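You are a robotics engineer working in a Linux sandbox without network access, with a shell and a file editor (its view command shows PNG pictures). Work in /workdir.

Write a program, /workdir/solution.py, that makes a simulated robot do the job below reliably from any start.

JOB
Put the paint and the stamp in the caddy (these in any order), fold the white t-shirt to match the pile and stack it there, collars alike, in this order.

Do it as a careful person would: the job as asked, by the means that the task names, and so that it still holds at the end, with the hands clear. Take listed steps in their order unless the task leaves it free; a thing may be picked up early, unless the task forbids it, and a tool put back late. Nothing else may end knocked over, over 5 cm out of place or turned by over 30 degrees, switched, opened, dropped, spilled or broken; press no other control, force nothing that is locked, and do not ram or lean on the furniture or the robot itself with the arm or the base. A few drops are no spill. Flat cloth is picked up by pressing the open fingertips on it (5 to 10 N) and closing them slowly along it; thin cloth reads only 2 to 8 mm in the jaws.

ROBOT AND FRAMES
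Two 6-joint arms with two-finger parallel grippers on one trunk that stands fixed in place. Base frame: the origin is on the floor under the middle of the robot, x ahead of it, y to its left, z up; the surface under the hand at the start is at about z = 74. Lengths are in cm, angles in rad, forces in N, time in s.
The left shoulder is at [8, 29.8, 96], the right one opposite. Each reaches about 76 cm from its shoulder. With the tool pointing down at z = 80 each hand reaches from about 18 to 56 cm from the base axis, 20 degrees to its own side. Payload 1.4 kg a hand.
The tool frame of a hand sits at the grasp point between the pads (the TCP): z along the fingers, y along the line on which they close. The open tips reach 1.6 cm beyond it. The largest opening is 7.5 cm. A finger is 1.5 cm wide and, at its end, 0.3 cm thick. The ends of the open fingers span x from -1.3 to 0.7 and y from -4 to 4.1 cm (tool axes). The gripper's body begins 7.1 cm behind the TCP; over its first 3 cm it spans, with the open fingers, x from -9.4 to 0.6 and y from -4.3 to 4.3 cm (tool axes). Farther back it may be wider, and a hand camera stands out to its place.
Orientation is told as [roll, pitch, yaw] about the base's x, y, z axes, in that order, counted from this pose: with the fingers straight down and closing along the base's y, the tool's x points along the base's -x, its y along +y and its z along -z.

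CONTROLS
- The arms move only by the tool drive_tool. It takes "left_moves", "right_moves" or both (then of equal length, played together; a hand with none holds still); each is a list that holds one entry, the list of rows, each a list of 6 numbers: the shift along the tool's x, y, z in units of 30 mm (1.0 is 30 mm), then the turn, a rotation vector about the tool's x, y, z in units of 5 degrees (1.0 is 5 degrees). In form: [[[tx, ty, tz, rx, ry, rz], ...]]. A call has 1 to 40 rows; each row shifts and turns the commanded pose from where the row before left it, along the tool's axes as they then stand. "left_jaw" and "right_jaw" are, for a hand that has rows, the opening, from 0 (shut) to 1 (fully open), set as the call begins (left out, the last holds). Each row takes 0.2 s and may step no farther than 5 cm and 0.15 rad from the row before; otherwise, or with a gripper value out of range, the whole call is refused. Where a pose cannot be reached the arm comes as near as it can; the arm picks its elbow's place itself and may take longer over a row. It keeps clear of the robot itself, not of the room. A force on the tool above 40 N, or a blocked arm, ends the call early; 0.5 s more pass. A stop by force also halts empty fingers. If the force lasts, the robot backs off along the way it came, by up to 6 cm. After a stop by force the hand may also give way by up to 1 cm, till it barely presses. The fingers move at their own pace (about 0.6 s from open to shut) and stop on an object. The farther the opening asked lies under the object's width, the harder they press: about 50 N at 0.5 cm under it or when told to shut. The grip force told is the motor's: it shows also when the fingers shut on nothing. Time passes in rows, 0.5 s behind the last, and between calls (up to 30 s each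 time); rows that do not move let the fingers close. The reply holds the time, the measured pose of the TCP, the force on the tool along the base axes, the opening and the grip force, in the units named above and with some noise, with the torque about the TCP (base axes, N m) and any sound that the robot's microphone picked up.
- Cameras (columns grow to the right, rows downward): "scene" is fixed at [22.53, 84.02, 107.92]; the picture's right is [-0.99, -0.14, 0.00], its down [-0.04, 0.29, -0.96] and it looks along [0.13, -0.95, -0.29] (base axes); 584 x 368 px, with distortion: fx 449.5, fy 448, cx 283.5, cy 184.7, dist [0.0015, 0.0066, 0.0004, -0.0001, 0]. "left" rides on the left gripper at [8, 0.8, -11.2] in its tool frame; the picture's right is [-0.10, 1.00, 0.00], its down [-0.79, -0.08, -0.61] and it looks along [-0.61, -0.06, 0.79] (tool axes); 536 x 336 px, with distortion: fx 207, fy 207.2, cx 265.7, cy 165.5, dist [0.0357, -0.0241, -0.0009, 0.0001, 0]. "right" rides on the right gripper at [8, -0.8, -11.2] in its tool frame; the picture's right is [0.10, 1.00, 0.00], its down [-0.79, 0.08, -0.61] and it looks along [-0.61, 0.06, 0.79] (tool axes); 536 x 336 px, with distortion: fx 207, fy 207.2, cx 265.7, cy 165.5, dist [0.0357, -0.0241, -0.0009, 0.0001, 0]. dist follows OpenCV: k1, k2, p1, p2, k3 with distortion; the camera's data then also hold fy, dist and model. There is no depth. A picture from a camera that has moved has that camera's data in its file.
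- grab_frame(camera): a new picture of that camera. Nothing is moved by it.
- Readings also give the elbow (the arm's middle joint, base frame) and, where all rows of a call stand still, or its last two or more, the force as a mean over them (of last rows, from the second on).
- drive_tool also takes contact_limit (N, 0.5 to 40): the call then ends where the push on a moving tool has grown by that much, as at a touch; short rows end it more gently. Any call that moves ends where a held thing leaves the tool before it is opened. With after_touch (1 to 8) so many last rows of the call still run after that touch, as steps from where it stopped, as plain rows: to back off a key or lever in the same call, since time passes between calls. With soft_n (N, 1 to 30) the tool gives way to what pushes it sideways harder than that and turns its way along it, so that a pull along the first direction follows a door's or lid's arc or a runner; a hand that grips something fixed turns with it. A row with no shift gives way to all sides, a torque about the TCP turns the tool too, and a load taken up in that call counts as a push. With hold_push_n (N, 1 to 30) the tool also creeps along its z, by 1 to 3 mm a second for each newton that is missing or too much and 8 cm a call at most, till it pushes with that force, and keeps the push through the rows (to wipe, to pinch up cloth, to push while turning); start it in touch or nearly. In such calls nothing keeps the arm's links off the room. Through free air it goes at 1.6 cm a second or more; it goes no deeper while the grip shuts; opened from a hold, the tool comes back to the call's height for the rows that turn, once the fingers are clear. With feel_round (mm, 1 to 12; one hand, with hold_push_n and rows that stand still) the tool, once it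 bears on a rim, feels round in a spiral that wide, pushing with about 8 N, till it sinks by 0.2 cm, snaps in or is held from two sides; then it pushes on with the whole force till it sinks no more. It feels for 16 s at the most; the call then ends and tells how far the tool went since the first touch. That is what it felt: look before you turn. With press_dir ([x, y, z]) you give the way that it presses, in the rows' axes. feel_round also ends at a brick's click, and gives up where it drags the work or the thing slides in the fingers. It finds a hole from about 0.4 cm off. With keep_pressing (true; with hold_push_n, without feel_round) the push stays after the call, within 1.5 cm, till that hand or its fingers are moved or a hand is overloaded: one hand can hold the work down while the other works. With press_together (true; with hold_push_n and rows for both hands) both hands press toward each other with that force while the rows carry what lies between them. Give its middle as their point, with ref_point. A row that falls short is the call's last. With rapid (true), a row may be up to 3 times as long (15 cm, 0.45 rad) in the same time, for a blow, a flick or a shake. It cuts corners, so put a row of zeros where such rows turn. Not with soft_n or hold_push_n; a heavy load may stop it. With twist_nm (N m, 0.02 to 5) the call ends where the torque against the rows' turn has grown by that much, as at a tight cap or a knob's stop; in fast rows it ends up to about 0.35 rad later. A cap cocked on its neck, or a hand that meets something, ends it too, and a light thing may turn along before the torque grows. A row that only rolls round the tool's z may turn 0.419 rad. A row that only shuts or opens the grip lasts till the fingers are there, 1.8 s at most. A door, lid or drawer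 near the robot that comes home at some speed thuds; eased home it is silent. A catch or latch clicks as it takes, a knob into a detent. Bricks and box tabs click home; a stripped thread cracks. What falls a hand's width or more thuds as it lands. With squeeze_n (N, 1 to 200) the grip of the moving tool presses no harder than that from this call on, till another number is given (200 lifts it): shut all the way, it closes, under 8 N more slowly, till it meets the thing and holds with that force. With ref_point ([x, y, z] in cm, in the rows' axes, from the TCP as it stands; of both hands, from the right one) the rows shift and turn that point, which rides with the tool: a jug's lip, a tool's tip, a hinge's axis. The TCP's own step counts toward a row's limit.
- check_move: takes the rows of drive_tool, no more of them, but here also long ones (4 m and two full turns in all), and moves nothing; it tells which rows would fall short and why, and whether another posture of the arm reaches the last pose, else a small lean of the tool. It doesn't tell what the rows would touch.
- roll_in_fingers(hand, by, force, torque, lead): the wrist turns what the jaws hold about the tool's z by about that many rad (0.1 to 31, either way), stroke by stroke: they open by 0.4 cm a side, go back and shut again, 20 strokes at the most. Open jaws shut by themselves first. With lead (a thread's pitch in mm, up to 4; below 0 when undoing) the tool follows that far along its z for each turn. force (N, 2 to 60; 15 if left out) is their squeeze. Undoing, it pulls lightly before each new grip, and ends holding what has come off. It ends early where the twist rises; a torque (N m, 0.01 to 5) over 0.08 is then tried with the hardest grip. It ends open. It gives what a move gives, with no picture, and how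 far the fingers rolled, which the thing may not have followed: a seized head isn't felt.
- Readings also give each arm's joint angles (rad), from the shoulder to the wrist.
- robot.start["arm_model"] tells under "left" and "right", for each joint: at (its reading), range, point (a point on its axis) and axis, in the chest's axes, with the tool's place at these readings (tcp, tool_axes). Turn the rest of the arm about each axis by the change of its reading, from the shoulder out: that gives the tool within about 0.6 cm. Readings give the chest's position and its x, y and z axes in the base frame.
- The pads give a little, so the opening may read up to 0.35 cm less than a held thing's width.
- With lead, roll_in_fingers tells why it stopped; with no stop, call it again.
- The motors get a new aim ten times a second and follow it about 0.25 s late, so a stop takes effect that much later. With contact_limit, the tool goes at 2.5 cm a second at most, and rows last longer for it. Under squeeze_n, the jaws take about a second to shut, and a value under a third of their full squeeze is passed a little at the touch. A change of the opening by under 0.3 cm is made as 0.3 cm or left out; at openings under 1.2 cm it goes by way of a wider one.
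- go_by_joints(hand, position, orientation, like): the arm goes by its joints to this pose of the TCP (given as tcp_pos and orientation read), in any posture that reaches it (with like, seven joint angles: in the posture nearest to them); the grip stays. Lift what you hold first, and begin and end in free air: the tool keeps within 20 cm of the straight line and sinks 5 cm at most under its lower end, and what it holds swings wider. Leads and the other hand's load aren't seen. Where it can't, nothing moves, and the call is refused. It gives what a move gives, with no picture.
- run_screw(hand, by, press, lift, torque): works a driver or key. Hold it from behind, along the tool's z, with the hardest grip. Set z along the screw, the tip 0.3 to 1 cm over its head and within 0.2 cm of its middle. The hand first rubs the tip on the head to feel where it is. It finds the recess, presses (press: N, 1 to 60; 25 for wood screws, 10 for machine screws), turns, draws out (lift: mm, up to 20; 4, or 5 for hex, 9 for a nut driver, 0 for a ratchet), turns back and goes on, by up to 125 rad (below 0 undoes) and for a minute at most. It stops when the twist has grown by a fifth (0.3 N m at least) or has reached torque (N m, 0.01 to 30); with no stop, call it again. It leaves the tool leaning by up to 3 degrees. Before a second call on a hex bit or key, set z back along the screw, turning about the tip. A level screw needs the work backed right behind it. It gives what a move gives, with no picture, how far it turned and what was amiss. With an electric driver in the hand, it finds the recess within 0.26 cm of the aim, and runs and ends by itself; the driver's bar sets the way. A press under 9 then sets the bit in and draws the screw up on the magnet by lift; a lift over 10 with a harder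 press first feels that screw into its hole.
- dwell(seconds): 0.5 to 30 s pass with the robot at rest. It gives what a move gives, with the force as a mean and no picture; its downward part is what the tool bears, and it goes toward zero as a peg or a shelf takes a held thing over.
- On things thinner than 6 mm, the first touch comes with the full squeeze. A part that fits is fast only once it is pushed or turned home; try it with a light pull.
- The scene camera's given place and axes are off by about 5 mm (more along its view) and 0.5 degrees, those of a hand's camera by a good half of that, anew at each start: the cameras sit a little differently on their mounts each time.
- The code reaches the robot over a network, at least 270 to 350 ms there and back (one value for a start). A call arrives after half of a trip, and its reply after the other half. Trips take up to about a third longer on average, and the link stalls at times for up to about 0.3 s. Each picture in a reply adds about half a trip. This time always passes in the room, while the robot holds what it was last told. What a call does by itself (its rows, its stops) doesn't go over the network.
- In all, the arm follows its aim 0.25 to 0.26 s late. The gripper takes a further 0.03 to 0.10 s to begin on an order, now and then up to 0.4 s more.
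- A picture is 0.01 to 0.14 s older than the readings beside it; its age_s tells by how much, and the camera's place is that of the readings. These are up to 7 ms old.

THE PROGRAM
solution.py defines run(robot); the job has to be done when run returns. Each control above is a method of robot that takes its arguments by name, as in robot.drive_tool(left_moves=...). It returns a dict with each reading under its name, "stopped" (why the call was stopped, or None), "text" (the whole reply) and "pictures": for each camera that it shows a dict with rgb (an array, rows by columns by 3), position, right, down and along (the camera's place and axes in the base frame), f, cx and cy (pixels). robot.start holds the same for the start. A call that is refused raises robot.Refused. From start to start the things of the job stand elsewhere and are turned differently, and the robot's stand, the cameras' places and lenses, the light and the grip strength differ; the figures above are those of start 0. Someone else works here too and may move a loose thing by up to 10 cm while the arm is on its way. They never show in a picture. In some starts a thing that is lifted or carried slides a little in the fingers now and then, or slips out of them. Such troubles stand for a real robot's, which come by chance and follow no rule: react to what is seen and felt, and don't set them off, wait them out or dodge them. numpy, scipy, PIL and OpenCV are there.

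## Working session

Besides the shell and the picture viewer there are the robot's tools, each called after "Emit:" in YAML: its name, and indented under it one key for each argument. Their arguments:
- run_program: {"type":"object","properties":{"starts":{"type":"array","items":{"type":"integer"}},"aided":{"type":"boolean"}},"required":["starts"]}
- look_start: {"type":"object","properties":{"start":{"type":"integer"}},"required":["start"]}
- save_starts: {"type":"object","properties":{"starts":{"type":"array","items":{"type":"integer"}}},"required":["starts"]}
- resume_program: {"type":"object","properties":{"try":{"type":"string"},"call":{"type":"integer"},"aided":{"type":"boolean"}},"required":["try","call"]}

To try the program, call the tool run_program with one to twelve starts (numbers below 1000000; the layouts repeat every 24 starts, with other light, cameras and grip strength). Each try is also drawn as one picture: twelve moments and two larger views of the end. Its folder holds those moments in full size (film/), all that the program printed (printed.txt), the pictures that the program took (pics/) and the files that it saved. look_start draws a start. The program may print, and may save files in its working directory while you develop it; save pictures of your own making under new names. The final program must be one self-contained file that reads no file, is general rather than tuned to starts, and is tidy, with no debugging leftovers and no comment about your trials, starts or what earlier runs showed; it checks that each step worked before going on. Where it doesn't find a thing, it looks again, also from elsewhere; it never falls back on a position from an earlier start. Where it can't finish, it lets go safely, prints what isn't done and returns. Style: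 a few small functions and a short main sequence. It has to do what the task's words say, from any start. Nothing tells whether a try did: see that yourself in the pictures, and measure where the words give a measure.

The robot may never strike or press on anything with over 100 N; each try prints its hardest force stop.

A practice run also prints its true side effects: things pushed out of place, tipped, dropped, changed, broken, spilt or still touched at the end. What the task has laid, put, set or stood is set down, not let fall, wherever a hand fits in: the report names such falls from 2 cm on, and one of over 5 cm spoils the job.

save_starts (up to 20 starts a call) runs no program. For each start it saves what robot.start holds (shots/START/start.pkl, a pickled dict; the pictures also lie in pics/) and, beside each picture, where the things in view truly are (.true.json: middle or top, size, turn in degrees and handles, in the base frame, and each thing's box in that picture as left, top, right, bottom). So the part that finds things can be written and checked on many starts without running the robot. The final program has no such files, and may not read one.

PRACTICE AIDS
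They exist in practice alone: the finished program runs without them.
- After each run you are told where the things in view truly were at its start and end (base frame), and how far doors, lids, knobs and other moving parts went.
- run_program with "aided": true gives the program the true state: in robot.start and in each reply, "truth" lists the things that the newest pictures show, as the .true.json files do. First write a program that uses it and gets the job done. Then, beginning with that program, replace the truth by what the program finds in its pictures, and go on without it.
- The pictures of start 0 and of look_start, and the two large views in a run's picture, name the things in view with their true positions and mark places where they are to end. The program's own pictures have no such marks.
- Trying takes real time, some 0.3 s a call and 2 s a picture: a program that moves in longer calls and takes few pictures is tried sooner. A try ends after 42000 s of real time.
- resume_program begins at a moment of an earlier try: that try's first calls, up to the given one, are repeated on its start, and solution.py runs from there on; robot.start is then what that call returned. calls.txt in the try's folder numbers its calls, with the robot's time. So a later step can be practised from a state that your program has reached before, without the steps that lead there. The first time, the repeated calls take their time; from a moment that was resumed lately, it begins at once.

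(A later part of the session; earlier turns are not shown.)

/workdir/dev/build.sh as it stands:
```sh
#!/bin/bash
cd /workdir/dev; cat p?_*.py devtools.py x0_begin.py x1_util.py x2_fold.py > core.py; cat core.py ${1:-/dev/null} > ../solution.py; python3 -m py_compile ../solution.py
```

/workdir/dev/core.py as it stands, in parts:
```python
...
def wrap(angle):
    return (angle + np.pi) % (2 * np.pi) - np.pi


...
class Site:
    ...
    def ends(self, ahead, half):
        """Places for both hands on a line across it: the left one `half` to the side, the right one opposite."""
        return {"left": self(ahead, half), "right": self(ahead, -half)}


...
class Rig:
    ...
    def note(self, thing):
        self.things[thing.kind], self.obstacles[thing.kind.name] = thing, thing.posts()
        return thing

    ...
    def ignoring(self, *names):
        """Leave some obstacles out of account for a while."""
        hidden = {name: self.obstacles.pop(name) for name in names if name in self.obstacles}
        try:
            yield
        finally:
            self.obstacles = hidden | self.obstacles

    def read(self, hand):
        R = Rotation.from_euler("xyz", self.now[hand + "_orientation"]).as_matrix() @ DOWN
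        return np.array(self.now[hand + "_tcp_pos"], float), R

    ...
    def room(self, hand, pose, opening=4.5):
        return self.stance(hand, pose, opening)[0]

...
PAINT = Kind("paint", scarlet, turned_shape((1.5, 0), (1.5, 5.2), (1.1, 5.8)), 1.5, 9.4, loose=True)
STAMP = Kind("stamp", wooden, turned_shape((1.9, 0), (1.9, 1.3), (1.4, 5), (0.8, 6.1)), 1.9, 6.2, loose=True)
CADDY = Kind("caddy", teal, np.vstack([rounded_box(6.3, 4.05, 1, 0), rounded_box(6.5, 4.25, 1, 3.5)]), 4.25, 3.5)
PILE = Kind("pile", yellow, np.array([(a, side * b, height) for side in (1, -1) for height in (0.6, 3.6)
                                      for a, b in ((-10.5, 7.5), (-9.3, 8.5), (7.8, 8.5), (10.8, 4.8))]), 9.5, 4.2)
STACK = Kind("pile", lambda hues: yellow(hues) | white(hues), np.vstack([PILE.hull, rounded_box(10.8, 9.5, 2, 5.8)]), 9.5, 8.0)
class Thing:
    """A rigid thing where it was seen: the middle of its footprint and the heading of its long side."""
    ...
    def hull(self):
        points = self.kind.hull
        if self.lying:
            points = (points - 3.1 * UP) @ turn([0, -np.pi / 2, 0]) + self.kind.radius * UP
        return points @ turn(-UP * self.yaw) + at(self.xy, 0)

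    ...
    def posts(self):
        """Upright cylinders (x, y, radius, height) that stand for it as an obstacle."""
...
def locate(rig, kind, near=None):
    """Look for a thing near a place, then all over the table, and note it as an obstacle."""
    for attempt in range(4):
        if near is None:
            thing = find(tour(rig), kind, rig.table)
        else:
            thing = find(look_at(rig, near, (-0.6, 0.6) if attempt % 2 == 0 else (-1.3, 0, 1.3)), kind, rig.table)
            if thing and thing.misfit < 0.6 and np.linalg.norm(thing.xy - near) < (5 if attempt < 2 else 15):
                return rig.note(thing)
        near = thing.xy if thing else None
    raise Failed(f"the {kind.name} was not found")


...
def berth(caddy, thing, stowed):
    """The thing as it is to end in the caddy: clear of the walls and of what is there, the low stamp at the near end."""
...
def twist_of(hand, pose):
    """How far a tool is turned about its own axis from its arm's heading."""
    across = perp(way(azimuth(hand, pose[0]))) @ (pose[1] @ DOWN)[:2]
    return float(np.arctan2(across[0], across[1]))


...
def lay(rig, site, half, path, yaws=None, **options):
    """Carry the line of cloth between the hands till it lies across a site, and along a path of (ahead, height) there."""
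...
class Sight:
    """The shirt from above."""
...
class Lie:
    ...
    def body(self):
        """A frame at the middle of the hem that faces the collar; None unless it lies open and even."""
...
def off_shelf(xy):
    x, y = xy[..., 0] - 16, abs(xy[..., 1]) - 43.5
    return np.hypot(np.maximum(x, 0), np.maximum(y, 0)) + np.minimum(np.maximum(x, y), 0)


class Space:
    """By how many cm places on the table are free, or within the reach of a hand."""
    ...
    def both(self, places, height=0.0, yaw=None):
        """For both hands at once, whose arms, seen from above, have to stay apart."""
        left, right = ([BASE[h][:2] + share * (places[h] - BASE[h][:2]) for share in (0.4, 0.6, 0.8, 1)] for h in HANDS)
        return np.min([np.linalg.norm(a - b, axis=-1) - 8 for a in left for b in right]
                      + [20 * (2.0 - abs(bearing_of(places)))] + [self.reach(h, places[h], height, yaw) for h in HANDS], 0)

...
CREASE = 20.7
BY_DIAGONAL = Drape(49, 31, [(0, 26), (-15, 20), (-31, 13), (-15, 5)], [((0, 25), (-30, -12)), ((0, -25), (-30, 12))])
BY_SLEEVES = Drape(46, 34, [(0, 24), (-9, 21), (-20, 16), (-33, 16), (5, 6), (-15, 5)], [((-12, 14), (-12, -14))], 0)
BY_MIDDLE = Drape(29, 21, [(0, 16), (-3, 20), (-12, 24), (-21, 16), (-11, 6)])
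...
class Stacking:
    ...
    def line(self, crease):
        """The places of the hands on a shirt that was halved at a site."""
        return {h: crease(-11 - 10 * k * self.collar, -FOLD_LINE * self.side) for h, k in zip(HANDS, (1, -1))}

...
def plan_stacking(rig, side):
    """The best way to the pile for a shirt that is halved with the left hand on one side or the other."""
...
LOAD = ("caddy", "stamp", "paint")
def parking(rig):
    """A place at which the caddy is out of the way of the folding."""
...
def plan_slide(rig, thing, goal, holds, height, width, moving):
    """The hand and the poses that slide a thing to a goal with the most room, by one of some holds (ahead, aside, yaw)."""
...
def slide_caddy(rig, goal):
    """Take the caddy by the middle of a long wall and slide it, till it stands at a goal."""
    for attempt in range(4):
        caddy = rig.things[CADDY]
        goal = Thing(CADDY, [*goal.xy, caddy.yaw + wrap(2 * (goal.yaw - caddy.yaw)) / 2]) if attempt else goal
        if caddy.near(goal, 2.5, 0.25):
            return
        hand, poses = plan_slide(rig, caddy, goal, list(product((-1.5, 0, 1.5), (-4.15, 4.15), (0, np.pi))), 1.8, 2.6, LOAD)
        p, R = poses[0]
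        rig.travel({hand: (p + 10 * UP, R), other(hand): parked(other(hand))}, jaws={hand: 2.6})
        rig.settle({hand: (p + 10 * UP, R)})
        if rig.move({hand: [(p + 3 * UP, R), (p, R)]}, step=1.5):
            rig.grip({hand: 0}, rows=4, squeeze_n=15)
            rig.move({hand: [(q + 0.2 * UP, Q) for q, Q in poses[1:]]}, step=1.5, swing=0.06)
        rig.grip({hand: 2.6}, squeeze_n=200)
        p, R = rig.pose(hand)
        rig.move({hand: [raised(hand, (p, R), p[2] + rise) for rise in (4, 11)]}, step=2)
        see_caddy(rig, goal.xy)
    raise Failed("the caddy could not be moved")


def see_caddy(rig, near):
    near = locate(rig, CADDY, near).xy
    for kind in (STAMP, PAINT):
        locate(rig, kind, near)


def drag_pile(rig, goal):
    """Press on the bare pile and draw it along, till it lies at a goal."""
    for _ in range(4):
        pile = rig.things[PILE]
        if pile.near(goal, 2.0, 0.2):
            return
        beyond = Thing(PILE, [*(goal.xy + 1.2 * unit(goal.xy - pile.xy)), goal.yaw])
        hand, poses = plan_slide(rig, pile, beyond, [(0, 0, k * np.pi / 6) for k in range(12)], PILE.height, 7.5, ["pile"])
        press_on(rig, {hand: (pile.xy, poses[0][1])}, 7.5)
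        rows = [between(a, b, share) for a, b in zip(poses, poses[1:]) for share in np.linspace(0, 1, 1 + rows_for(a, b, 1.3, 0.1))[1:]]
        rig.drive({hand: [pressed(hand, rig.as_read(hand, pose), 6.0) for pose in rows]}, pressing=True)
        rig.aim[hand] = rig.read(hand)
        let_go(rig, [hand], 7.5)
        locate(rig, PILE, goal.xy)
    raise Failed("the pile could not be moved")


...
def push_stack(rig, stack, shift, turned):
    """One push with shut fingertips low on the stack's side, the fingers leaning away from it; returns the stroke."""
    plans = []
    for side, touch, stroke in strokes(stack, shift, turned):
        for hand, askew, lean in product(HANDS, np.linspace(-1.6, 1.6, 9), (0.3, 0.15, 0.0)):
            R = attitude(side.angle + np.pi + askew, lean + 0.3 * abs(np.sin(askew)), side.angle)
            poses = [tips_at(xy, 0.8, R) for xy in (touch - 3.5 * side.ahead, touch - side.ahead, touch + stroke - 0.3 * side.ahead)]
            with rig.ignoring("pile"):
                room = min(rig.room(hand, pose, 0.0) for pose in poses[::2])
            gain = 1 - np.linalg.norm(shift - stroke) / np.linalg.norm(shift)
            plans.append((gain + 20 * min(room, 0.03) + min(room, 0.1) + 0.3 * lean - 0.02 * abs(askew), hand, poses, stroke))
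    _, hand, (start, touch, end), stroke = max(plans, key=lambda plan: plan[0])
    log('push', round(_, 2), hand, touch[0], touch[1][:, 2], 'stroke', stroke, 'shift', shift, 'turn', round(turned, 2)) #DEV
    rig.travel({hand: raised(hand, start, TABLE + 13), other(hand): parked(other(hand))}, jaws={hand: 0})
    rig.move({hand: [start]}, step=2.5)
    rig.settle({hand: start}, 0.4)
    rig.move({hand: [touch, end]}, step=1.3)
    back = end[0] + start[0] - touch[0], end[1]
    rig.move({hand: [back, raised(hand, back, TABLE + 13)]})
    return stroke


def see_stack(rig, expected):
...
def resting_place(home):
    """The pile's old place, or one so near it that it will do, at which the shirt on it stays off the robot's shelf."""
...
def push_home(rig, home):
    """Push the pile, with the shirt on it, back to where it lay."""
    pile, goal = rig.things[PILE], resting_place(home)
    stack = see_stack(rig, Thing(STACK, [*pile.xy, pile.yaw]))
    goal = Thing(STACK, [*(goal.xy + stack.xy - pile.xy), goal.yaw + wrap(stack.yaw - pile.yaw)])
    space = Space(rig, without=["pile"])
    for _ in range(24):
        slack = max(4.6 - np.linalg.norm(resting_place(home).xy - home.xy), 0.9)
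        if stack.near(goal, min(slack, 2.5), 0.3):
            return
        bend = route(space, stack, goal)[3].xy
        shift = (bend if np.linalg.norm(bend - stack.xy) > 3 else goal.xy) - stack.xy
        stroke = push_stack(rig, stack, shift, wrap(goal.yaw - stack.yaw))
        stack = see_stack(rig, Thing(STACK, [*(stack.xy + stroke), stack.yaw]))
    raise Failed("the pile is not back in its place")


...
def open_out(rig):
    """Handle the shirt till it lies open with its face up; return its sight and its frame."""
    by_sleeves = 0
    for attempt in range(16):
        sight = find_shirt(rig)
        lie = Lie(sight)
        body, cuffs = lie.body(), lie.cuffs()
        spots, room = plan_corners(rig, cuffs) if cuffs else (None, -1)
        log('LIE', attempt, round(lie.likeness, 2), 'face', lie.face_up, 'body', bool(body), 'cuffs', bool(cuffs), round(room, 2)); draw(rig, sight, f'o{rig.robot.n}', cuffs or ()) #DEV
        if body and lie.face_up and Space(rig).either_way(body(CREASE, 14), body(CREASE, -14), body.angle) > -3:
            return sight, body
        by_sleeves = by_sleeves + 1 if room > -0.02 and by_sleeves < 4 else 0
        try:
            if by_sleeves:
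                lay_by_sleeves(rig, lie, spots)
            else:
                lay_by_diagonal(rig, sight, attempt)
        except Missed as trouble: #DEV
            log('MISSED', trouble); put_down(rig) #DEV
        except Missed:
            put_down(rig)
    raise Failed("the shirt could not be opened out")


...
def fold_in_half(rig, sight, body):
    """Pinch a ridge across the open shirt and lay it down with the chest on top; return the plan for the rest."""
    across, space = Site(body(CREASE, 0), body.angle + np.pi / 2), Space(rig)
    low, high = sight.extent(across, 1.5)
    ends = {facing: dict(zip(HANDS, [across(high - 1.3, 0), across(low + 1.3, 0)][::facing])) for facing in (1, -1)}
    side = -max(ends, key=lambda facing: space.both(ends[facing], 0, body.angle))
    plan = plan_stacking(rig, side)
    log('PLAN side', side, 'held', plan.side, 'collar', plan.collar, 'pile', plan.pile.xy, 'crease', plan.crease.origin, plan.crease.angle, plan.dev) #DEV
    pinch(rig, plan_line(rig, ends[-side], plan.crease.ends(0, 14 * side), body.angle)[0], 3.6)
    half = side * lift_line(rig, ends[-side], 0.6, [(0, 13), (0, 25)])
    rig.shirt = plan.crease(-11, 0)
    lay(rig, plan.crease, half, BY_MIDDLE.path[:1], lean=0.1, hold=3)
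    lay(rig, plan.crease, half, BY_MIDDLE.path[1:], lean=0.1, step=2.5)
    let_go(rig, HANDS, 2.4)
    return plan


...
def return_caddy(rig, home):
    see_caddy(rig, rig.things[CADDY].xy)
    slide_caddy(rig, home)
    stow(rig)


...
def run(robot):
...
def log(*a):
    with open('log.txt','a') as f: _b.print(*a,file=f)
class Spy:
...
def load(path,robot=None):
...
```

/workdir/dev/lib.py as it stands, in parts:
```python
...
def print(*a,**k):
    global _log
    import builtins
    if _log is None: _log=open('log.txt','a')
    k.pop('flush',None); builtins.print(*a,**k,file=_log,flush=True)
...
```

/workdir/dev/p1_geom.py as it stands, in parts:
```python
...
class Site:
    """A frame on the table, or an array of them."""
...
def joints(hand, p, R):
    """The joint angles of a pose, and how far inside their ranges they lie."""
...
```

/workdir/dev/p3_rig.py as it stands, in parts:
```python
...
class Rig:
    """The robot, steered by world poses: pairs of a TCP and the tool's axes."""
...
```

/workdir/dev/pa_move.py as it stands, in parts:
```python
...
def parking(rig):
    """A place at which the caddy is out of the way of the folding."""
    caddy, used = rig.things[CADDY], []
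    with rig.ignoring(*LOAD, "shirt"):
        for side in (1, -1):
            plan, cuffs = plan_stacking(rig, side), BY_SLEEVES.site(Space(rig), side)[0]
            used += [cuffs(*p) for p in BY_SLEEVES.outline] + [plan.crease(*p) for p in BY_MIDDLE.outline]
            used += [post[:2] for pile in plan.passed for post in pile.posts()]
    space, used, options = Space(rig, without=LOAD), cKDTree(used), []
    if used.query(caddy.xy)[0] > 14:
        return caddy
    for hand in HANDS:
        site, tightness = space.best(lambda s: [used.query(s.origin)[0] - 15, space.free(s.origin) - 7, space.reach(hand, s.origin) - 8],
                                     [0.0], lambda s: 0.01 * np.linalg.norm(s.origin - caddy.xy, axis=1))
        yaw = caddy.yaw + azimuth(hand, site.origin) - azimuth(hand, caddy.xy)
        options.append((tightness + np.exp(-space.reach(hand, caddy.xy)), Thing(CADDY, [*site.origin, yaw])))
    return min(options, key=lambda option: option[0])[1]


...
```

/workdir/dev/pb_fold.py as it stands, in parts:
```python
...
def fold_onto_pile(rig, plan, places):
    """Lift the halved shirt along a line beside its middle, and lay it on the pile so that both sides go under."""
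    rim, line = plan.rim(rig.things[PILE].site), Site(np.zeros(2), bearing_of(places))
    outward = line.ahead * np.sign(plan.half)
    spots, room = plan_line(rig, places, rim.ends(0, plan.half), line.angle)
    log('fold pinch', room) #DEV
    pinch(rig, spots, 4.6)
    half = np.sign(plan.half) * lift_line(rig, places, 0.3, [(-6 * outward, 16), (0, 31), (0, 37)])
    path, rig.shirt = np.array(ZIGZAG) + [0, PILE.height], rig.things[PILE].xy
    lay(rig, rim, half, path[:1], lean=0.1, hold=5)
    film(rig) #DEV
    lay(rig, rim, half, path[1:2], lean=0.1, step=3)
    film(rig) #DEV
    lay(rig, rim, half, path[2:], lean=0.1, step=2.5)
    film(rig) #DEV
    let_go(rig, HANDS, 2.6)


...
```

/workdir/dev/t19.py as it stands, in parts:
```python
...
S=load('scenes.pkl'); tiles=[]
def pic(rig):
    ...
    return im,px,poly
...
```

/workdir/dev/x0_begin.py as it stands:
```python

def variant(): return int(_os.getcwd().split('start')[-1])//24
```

```bash
cd /workdir/dev; python3 - <<'E'
def sub(f,a,b):
    s=open(f).read(); assert s.count(a)==1,(f,a,s.count(a)); open(f,'w').write(s.replace(a,b))
sub('p9_plan.py','[((-12, 14), (-12, -14))], 0)','[((-12, 14), (-12, -14))], np.pi / 2)')
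sub('pb_fold.py','body(CREASE, -14), body.angle) > -3','body(CREASE, -14), body.angle + np.pi / 2) > -3')
sub('pb_fold.py','space.both(ends[facing], 0, body.angle))','space.both(ends[facing], 0, across.angle))')
sub('pb_fold.py','plan.crease.ends(0, 14 * side), body.angle)','plan.crease.ends(0, 14 * side), across.angle)')
sub('pa_move.py','''    for attempt in range(4):
        caddy = rig.things[CADDY]
        goal = Thing(CADDY, [*goal.xy, caddy.yaw + wrap(2 * (goal.yaw - caddy.yaw)) / 2]) if attempt else goal
''','''    for _ in range(4):
        caddy = rig.things[CADDY]
''')
sub('pa_move.py','see_caddy(rig, goal.xy)','see_caddy(rig, goal)')
sub('pa_move.py','''def see_caddy(rig, near):
    near = locate(rig, CADDY, near).xy
    for kind in (STAMP, PAINT):
        locate(rig, kind, near)
''','''def see_caddy(rig, expected):
    """Find the caddy, whose ends look alike, and what is in it."""
    caddy = locate(rig, CADDY, expected.xy)
    rig.note(Thing(CADDY, [*caddy.xy, expected.yaw + wrap(2 * (caddy.yaw - expected.yaw)) / 2]))
    for kind in (STAMP, PAINT):
        locate(rig, kind, caddy.xy)
''')
sub('pc_main.py','see_caddy(rig, rig.things[CADDY].xy)','see_caddy(rig, rig.things[CADDY])')
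sub('pa_move.py','''    pile, goal = rig.things[PILE], resting_place(home)
    stack = see_stack(rig, Thing(STACK, [*pile.xy, pile.yaw]))
    goal = Thing(STACK, [*(goal.xy + stack.xy - pile.xy), goal.yaw + wrap(stack.yaw - pile.yaw)])
    space = Space(rig, without=["pile"])
    for _ in range(24):
        slack = max(4.6 - np.linalg.norm(resting_place(home).xy - home.xy), 0.9)
        if stack.near(goal, min(slack, 2.5), 0.3):
''','''    pile, rest, space = rig.things[PILE], resting_place(home), Space(rig, without=["pile"])
    stack = see_stack(rig, Thing(STACK, [*pile.xy, pile.yaw]))
    goal = Thing(STACK, [*(rest.xy + stack.xy - pile.xy), rest.yaw + stack.yaw - pile.yaw])
    for _ in range(24):
        if stack.near(goal, min(4.6 - np.linalg.norm(rest.xy - home.xy), 2.5), 0.28):
''')
E
./build.sh; cat > t20.py <<'E'
from core import *
import core,sys,time
from t19 import pic,S
core.log=lambda *a:L.append(a)
class R: truth=None
for n in map(int,sys.argv[1:]):
    L=[]; rig,heap=S[n]; t0=time.time(); caddy=rig.things[CADDY]; home=rig.things[PILE]; rig.robot=R
    st=rig.note(berth(caddy,Thing(STAMP,[0,0,0]),[])); pa=rig.note(berth(caddy,Thing(PAINT,[0,0,0]),[st]))
    rig.obstacles["shirt"]=np.array([(*xy,1.5,6) for xy in heap[::20]])
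    im,px,poly=pic(rig); poly(heap[::20],(120,120,120))
    park=parking(rig); poly(park.hull(),(160,130,0)); msg=f'{n} park {park.xy}'
    if park is not caddy:
        hand,poses=plan_slide(rig,caddy,park,list(product((-1.5,0,1.5),(-4.15,4.15),(0,np.pi))),1.8,2.6,LOAD)
        with rig.ignoring('caddy'): msg+=f' {hand} start room {rig.room(hand,poses[0],2.6):.2f} tilt {np.arccos(-poses[0][1][2,2]):.1f} twist {twist_of(hand,poses[0]):.1f}'
        with rig.ignoring(*LOAD): msg+=f' way {min(rig.room(hand,p,2.6) for p in poses):.2f}'
        cv2.polylines(im,[np.array([px(p[0]) for p in poses])],False,(160,130,0))
    rig.note(park); [rig.obstacles.pop(k) for k in('stamp','paint','shirt')]
    plan=plan_stacking(rig,1 if n%2 else -1); msg+=f' | {np.round(plan.dev[:4],1)}'
    c=plan.crease; poly([c(*p) for p in BY_MIDDLE.outline],(0,0,0))
    hand,poses=plan_slide(rig,home,plan.pile,[(0,0,k*np.pi/6) for k in range(12)],4.2,7.5,['pile'])
    with rig.ignoring('pile'): msg+=f' drag {hand} {min(rig.room(hand,p,7.5) for p in poses):.2f}'
    rig.note(plan.pile); true=[Thing(STACK,[*plan.pile.xy,plan.pile.yaw])]
    class Stop(Exception): pass
    P=[]
    def mv(goals,**k):
        (h,ps),=goals.items()
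        if len(ps)==2 and k.get('step')==1.3:
            with rig.ignoring('pile'): P.append(round(min(rig.room(h,p,0) for p in ps),2))
            cv2.line(im,px(ps[0][0]),px(ps[1][0]),(0,0,255) if h=='right' else (255,0,0),2)
    rig.move=mv; rig.travel=rig.settle=lambda *a,**k:None
    def ss(rig,e): poly(e.hull(),(0,220,250)); true.append(e); return rig.note(e)
    core.see_stack=ss
    try: push_home(rig,home)
    except Failed: msg+=' FAILED'
    r=resting_place(home); print(msg,'pushes',[float(p) for p in P],'rest',r.xy-home.xy,round(r.yaw-home.yaw,1),'shelf',round(off_shelf(r.posts()[:,:2]).min()-2.1,1),'end',true[-1].xy-r.xy,round(time.time()-t0),flush=True)
    cv2.putText(im,f'{n}',(5,20),0,.7,(0,0,255),2); cv2.imwrite(f'/tmp/pl_{n:02d}.png',im)
E
rm -f /tmp/pl_*; export OMP_NUM_THREADS=1; python3 t20.py 0 1 12 17 18 19 4 > /tmp/a.txt 2>&1 & python3 t20.py 21 22 3 5 7 16 23 > /tmp/b.txt 2>&1; wait; cat /tmp/a.txt /tmp/b.txt; python3 mont2.py '/tmp/pl_*' 4 0.8
```

```text
0 park [46. 58.] left start room -0.08 tilt 0.3 twist -0.2 way 0.55 | [2.7 3.9 2.2 0.4] drag right 0.80 pushes [0.32, 0.32] rest [0. 0.] 0.0 shelf 15.5 end [-0.2   1.59] 6
1 park [36. 40.] left start room -0.04 tilt 0.3 twist -0.6 way 0.54 | [6.  2.7 3.4 0.5] drag right 0.12 pushes [0.15, 0.34, 0.34, 0.19, 0.24] rest [0. 0.] 0.0 shelf 25.1 end [-0.37  1.98] 7
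12 park [38. 56.] left start room -0.08 tilt 0.3 twist -0.4 way 0.55 | [2.3 2.3 0.9 3.2] drag right 0.69 pushes [0.23, 0.33] rest [0. 0.] 0.0 shelf 8.9 end [0. 0.] 6
17 park [ 28. -72.] right start room -0.16 tilt 0.0 twist -0.8 way -0.02 | [3.9 2.2 1.8 0. ] drag right 0.79 pushes [0.29, 0.3, 0.11, 0.2] rest [0. 0.] 0.0 shelf 16.5 end [-0.  0.] 7
18 park [54. 54.] left start room -0.14 tilt 0.5 twist -1.3 way 0.42 | [2.5 1.2 1.2 1.7] drag right 0.75 pushes [0.36, 0.3, 0.24] rest [0. 0.] 0.0 shelf 18.2 end [-0.  0.] 6
19 park [48. 58.] left start room -0.09 tilt 0.4 twist -1.3 way 0.16 | [1.9 2.7 2.5 0.3] drag right 0.77 pushes [0.16, 0.29] rest [0. 0.] 0.0 shelf 18.0 end [0. 0.] 7
4 park [ 32. -68.] right start room -0.13 tilt 0.7 twist 0.2 way -0.23 | [3.4 3.8 2.5 0.4] drag right 0.36 pushes [0.27, 0.28, 0.19] rest [0. 0.] 0.0 shelf 23.2 end [0. 0.] 6
21 park [ 44. -70.] right start room -0.07 tilt 0.3 twist 0.8 way 0.50 | [ 6.1  2.3  8.  -1.5] drag right 0.19 pushes [0.33, 0.32, 0.31, 0.29, 0.28, 0.21] rest [0. 0.] 0.0 shelf 7.7 end [-0.  0.] 7
22 park [ 52. -62.] right start room -0.08 tilt 0.4 twist -1.3 way -0.02 | [ 5.1  2.4  5.1 -0.3] drag right 0.34 pushes [0.24, 0.3, 0.31, 0.31, 0.31, 0.26] rest [0. 0.] 0.0 shelf 1.0 end [-0. -0.] 7
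3 park [ 52. -62.] right start room -0.11 tilt 0.6 twist -1.1 way 0.18 | [4.3 4.3 3.5 1.1] drag right 0.17 pushes [0.31, 0.19, 0.35, 0.35, 0.34] rest [ 0.16 -1.79] 0.0 shelf 0.5 end [ 1.64 -1.42] 7
5 park [ 48. -66.] right start room -0.11 tilt 0.6 twist -0.8 way -0.00 | [5.  2.3 3.9 0.1] drag right 0.13 pushes [0.34, 0.34, 0.33, 0.29, 0.32, 0.34] rest [ 0.31 -3.59] 0.2 shelf -0.5 end [ 0. -0.] 7
7 park [ 38. -74.] right start room -0.11 tilt 0.6 twist 0.9 way 0.14 | [ 3.   3.3  5.1 -1. ] drag right 0.13 pushes [0.39, 0.27, 0.27, 0.2] rest [ 3.46 -1.01] 0.0 shelf 0.1 end [ 0. -0.] 7
16 park [52. 56.] left start room -0.08 tilt 0.3 twist 0.0 way 0.33 | [3.8 3.  1.8 0.4] drag right 0.77 pushes [0.24, 0.24, 0.25] rest [0. 0.] 0.0 shelf 14.4 end [-0.15  1.62] 6
23 park [58. 48.] left start room -0.06 tilt 0.2 twist 1.4 way 0.13 | [ 4.   1.8  3.1 -0.9] drag right 0.77 pushes [0.35, 0.34, 0.33] rest [0. 0.] 0.0 shelf 17.6 end [-0.    0.01] 7
```

View /workdir/dev/v.png

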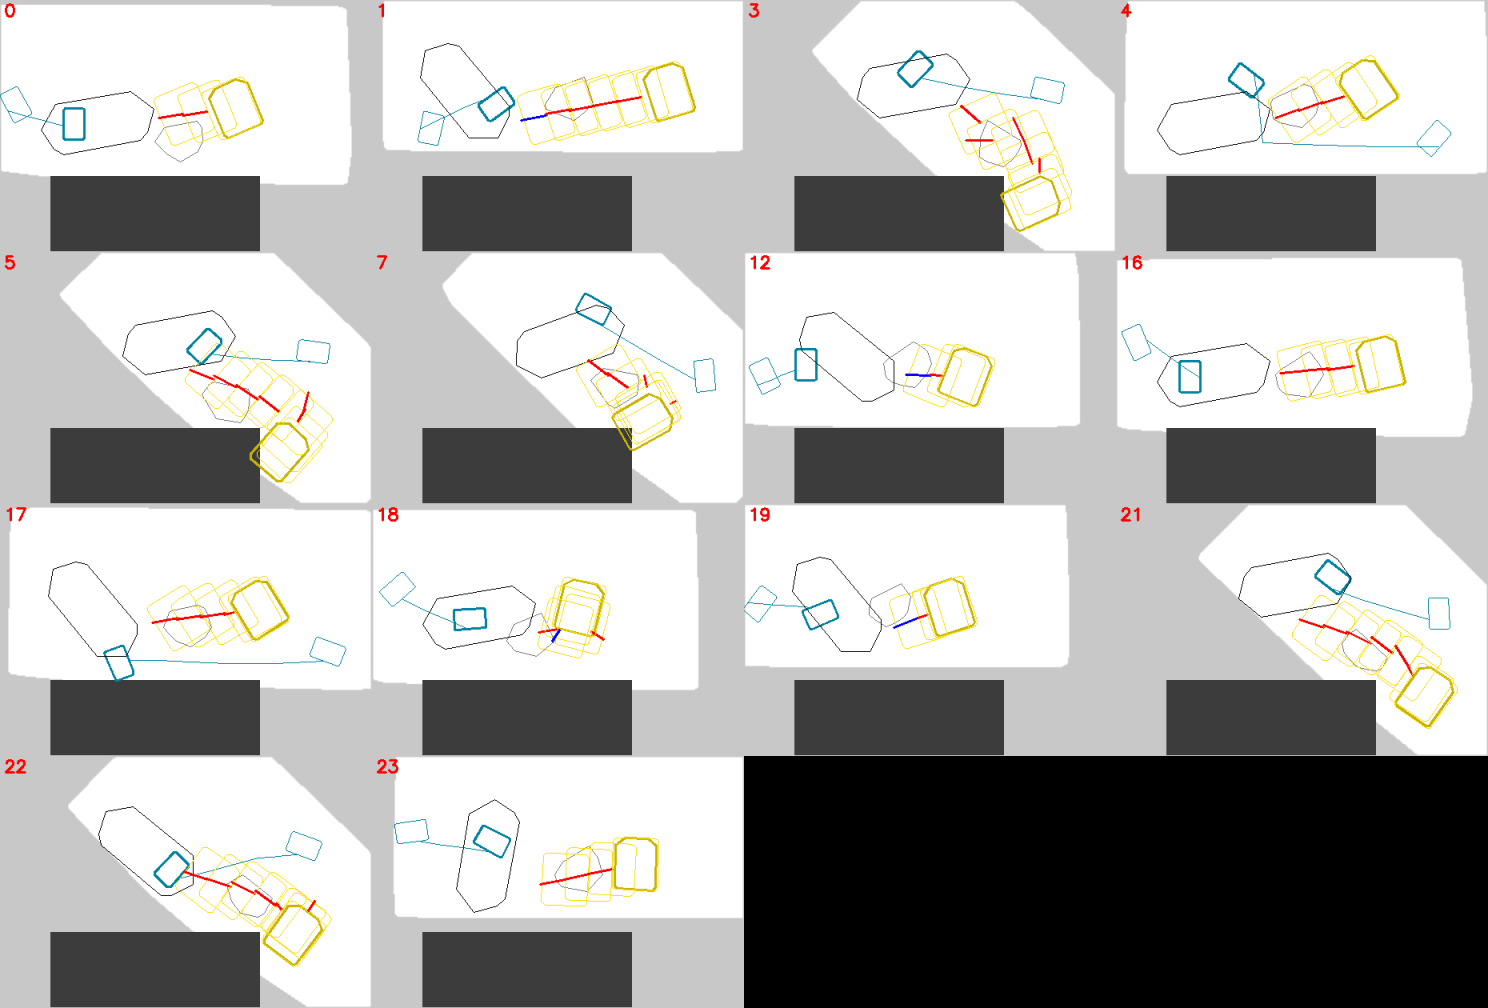

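```bash
cd /workdir/dev; sed -i 's/\[0.0\], lambda s: 0.01 \* np.linalg.norm(s.origin - caddy.xy, axis=1))/[0.0], lambda s: 0.04 * np.linalg.norm(s.origin - caddy.xy, axis=1))/' pa_move.py; ./build.sh; ls ../runs/013_start112/*.pkl | tr '\n' ' '; cat > dry2.py <<'E'
import sys,os,numpy as np,time
os.makedirs('/tmp/dry_start0',exist_ok=True); os.chdir('/tmp/dry_start0'); open('log.txt','w')
sys.path.insert(0,'/workdir'); import solution as S
from scipy.spatial.transform import Rotation
ld=lambda p:S.load('/workdir/runs/'+p+'.pkl')
rig,views,t=ld(sys.argv[1]); sc=S.load('/workdir/dev/scenes.pkl')[16][0]
class Fake:
    Refused=RuntimeError
    def __init__(s): s.start=dict(rig.now); s.now=dict(rig.now)
    def grab_frame(s,camera): return {'pictures':{camera:views[-1].lens}}
    def dwell(s,seconds): return s.now|{"text":""}
    def drive_tool(s,**k):
        n=dict(s.now); n['text']=''; n['stopped']=None
        for h in S.HANDS:
            if h+'_moves' in k:
                p=np.array(n[h+'_tcp_pos'],float); R=Rotation.from_euler('xyz',n[h+'_orientation']).as_matrix()@S.DOWN
                p,R=AIM.get(h,(p,R))
                for r in k[h+'_moves'][0]:
                    r=np.array(r); assert np.linalg.norm(r[:3])*3<=5 and np.linalg.norm(r[3:])*np.radians(5)<=.15,r
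                    p=p+R@r[:3]*3; R=R@Rotation.from_rotvec(r[3:]*5,degrees=True).as_matrix()
                    if S.joints(h,p,R)[1]<-0.01: n['text']='OUT OF RANGE'
                n[h+'_tcp_pos']=list(p); n[h+'_orientation']=list(Rotation.from_matrix(R@S.DOWN).as_euler('xyz'))
            if h+'_jaw' in k: n[h+'_opening']=max(0.3,7.5*k[h+'_jaw'])
        s.now=n; return n
AIM={}
rig.robot=S.Spy(Fake()); rig.robot.rig=rig; rig.things={}; rig.obstacles={}; rig.mounts={h:views[-1].mount[0] for h in S.HANDS}; rig.aim={h:rig.read(h) for h in S.HANDS}
for th in sc.things.values(): rig.note(th)
c=rig.things[S.CADDY]; st=rig.note(S.berth(c,S.Thing(S.STAMP,[0,0,0]),[])); rig.note(S.berth(c,S.Thing(S.PAINT,[0,0,0]),[st])); rig.obstacles['shirt']=np.array([[40,-10,5,5.]])
S.Rig.look=lambda s,h:views[-1]
sights=[]
for p in sys.argv[2:]+[sys.argv[1]]:
    r,v,t=ld(p); sights.append(S.Sight(r,v,t['centre']))
r,v,t=ld('026_start232/f16'); half=S.Sight(r,v,t['centre'],1.0)
def see(rig,near,height=0.5):
    s=half if height==1.0 else sights.pop(0); rig.shirt=s.middle; return s
S.see_shirt=see; S.find_shirt=lambda rig:see(rig,0)
def loc(rig,kind,near=None): return rig.note(S.Thing(kind,[*near,rig.things[kind].yaw]))
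S.locate=loc; S.see_caddy=lambda rig,e:rig.note(e); S.see_stack=lambda rig,e:rig.note(e); S.take_stock=S.stow=lambda rig:None
S.Rig_=S.Rig; S.Rig=lambda robot:rig; S.Spy_=S.Spy
fl=S.fold_line
def fl2(rig,plan):
    keep=plan.crease; plan.crease=S.Site((34,-2.6),np.pi)
    try: fl(rig,plan)
    except S.Missed as e: S.log('missed',e)
    plan.crease=keep; return plan.line(keep)
S.fold_line=fl2; S.save=lambda *a:None
t0=time.time()
try: S.run(rig.robot._r)
finally: print(time.time()-t0)
E
python3 dry2.py 013_start112/o176 013_start112/o0 2>&1 | tail -20; grep -v "^#" /tmp/dry_start0/log.txt | cut -c1-260; grep -c "^#" /tmp/dry_start0/log.txt; grep "OUT OF" /tmp/dry_start0/log.txt | cut -c1-200
```

```text
../runs/013_start112/f216.pkl ../runs/013_start112/f232.pkl ../runs/013_start112/f248.pkl ../runs/013_start112/f264.pkl ../runs/013_start112/f278.pkl ../runs/013_start112/f296.pkl ../runs/013_start112/o0.pkl ../runs/013_start112/o110.pkl ../runs/013_start112/o123.pkl ../runs/013_start112/o151.pkl ../runs/013_start112/o176.pkl ../runs/013_start112/o200.pkl ../runs/013_start112/o95.pkl ../runs/013_start112/survey.pkl 19.1001980304718
plan_slide (np.float64(0.22), 'left', array([36.79, 29.61, 77.48]), array([ 0.3 ,  0.01, -0.96]), array([52.97, 51.89, 77.48]), array([52.97, 51.89, 77.48]))
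LIE 0 0.43 face False body False cuffs False -1
TRUTH o6 [[58.5, -15.9, 74.5], [56.6, 14.1, 74.2], [24.7, 23.6, 74.9], [28.4, -24.3, 74.1]] [27.8, 0.2, 74.2] 0.78 77.9 area 331.3125 {}
LENGTH 67.16047569856713
spread [30. -4.] 3.14 -1 0.38685591744598236
gap 43.0 43.00004687565996
gap 46.5 46.50003444771005
gap 50.0 50.00002563659252
gap 53.5 53.50001906806218
gap 57.0 57.00009675020847
LIE 1 0.89 face True body True cuffs True 0.16
TRUTH o29 [[58.5, -15.9, 74.5], [56.6, 14.1, 74.2], [24.7, 23.6, 74.9], [28.4, -24.3, 74.1]] [27.8, 0.2, 74.2] 0.78 77.9 area 1166.0 {}
PLAN side 1 held -1 collar 1 pile [ 40. -14.] crease [48.  4.] 5.061454830783556 [np.float64(3.8174321732960363), np.float64(3.0448482059442483), np.float64(3.2062084826710775), np.float64(-0.6567909654092299), np.int64(0), array([ 40., -14.])]
HALVED [34.04 -3.5 ] 3.198974598301406 depths [21.08 20.68 21.02] edges [-15.4  15.4] print 0 0 area 751.125
TRUTH h39 [[58.5, -15.9, 74.5], [56.6, 14.1, 74.2], [24.7, 23.6, 74.9], [28.4, -24.3, 74.1]] [27.8, 0.2, 74.2] 0.78 77.9 area 751.125 {}
missed the halves don't lie on each other
plan_slide (np.float64(0.35), 'right', array([ 42.23, -45.64,  79.87]), array([ 0.19,  0.05, -0.98]), array([ 39.3 , -12.95,  79.87]), array([ 39.3 , -12.95,  79.87]))
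fold pinch 0.09928266883569137
FILM ([[58.5, -15.9, 74.5], [56.6, 14.1, 74.2], [24.7, 23.6, 74.9], [28.4, -24.3, 74.1]], [27.8, 0.2, 74.2], 77.9)
FILM ([[58.5, -15.9, 74.5], [56.6, 14.1, 74.2], [24.7, 23.6, 74.9], [28.4, -24.3, 74.1]], [27.8, 0.2, 74.2], 77.9)
   stop -0.016348620871055763 8.890402545077542 [ 50.64 -17.35  80.71] [ 30.08 -22.89  80.77]
FILM ([[58.5, -15.9, 74.5], [56.6, 14.1, 74.2], [24.7, 23.6, 74.9], [28.4, -24.3, 74.1]], [27.8, 0.2, 74.2], 77.9)
PACKET [-11.67  -5.42] [15.21 25.55] out [0.36 2.  ] [0.97 1.61] print 13 [-1.8   9.67] area 496.0625 pile [ 40. -14.] 0.23225321439966926
TRUTH k61 [[58.5, -15.9, 74.5], [56.6, 14.1, 74.2], [24.7, 23.6, 74.9], [28.4, -24.3, 74.1]] [27.8, 0.2, 74.2] 0.78 77.9 area 496.0625 {}
FILM ([[58.5, -15.9, 74.5], [56.6, 14.1, 74.2], [24.7, 23.6, 74.9], [28.4, -24.3, 74.1]], [27.8, 0.2, 74.2], 77.9)
push 1.11 right [38.91 -3.79 76.65] [ 0.07 -0.29 -0.96] stroke [ 0.89 -9.96] shift [  2.83 -31.5 ] turn 0.0
push 1.25 right [ 39.81 -13.75  76.65] [ 0.07 -0.29 -0.96] stroke [ 0.89 -9.96] shift [  1.94 -21.54] turn 0.0
push 1.65 right [ 40.7  -23.71  76.65] [ 0.07 -0.29 -0.96] stroke [ 0.89 -9.96] shift [  1.04 -11.58] turn 0.0
plan_slide (np.float64(0.35), 'left', array([52.97, 51.89, 77.48]), array([ 0.27,  0.12, -0.96]), array([36.79, 29.61, 77.48]), array([36.79, 29.61, 77.48]))
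77
#59 t=325.0 w=18 old_and_stack/fold_onto_pile/let_go/move | l [ 50.64 -17.34  88.71] F[0.5, -0.7, -0.2] o2.6 g0.1 | r [ 30.08 -22.89  88.77] F[-0.1, -0.2, 0.3] o2.6 g0.0 OUT OF RANGE
#63 t=325.0 w=19 /return_pile/push_home/push_stack/travel | l [ 29.64  34.17 100.  ] F[0.5, -0.7, -0.2] o2.6 g0.1 | r [38.34 -1.36 87.  ] F[-0.1, -0.2, 0.3] o0.3 g0.0 OUT OF RANGE
```

```bash
cd /workdir/dev; python3 - <<'E'
def sub(f,a,b):
    s=open(f).read(); assert s.count(a)==1,(f,a,s.count(a)); open(f,'w').write(s.replace(a,b))
sub('pb_fold.py','''    lay(rig, rim, half, path[2:], lean=0.1, step=2.5)
''','''    with rig.ignoring("pile"):
        lay(rig, rim, half, path[2:], lean=0.1, step=2.5)
''')
E
./build.sh; python3 dry2.py 013_start112/o176 013_start112/o0 2>&1 | tail -3
```

```text
18.77944254875183
```

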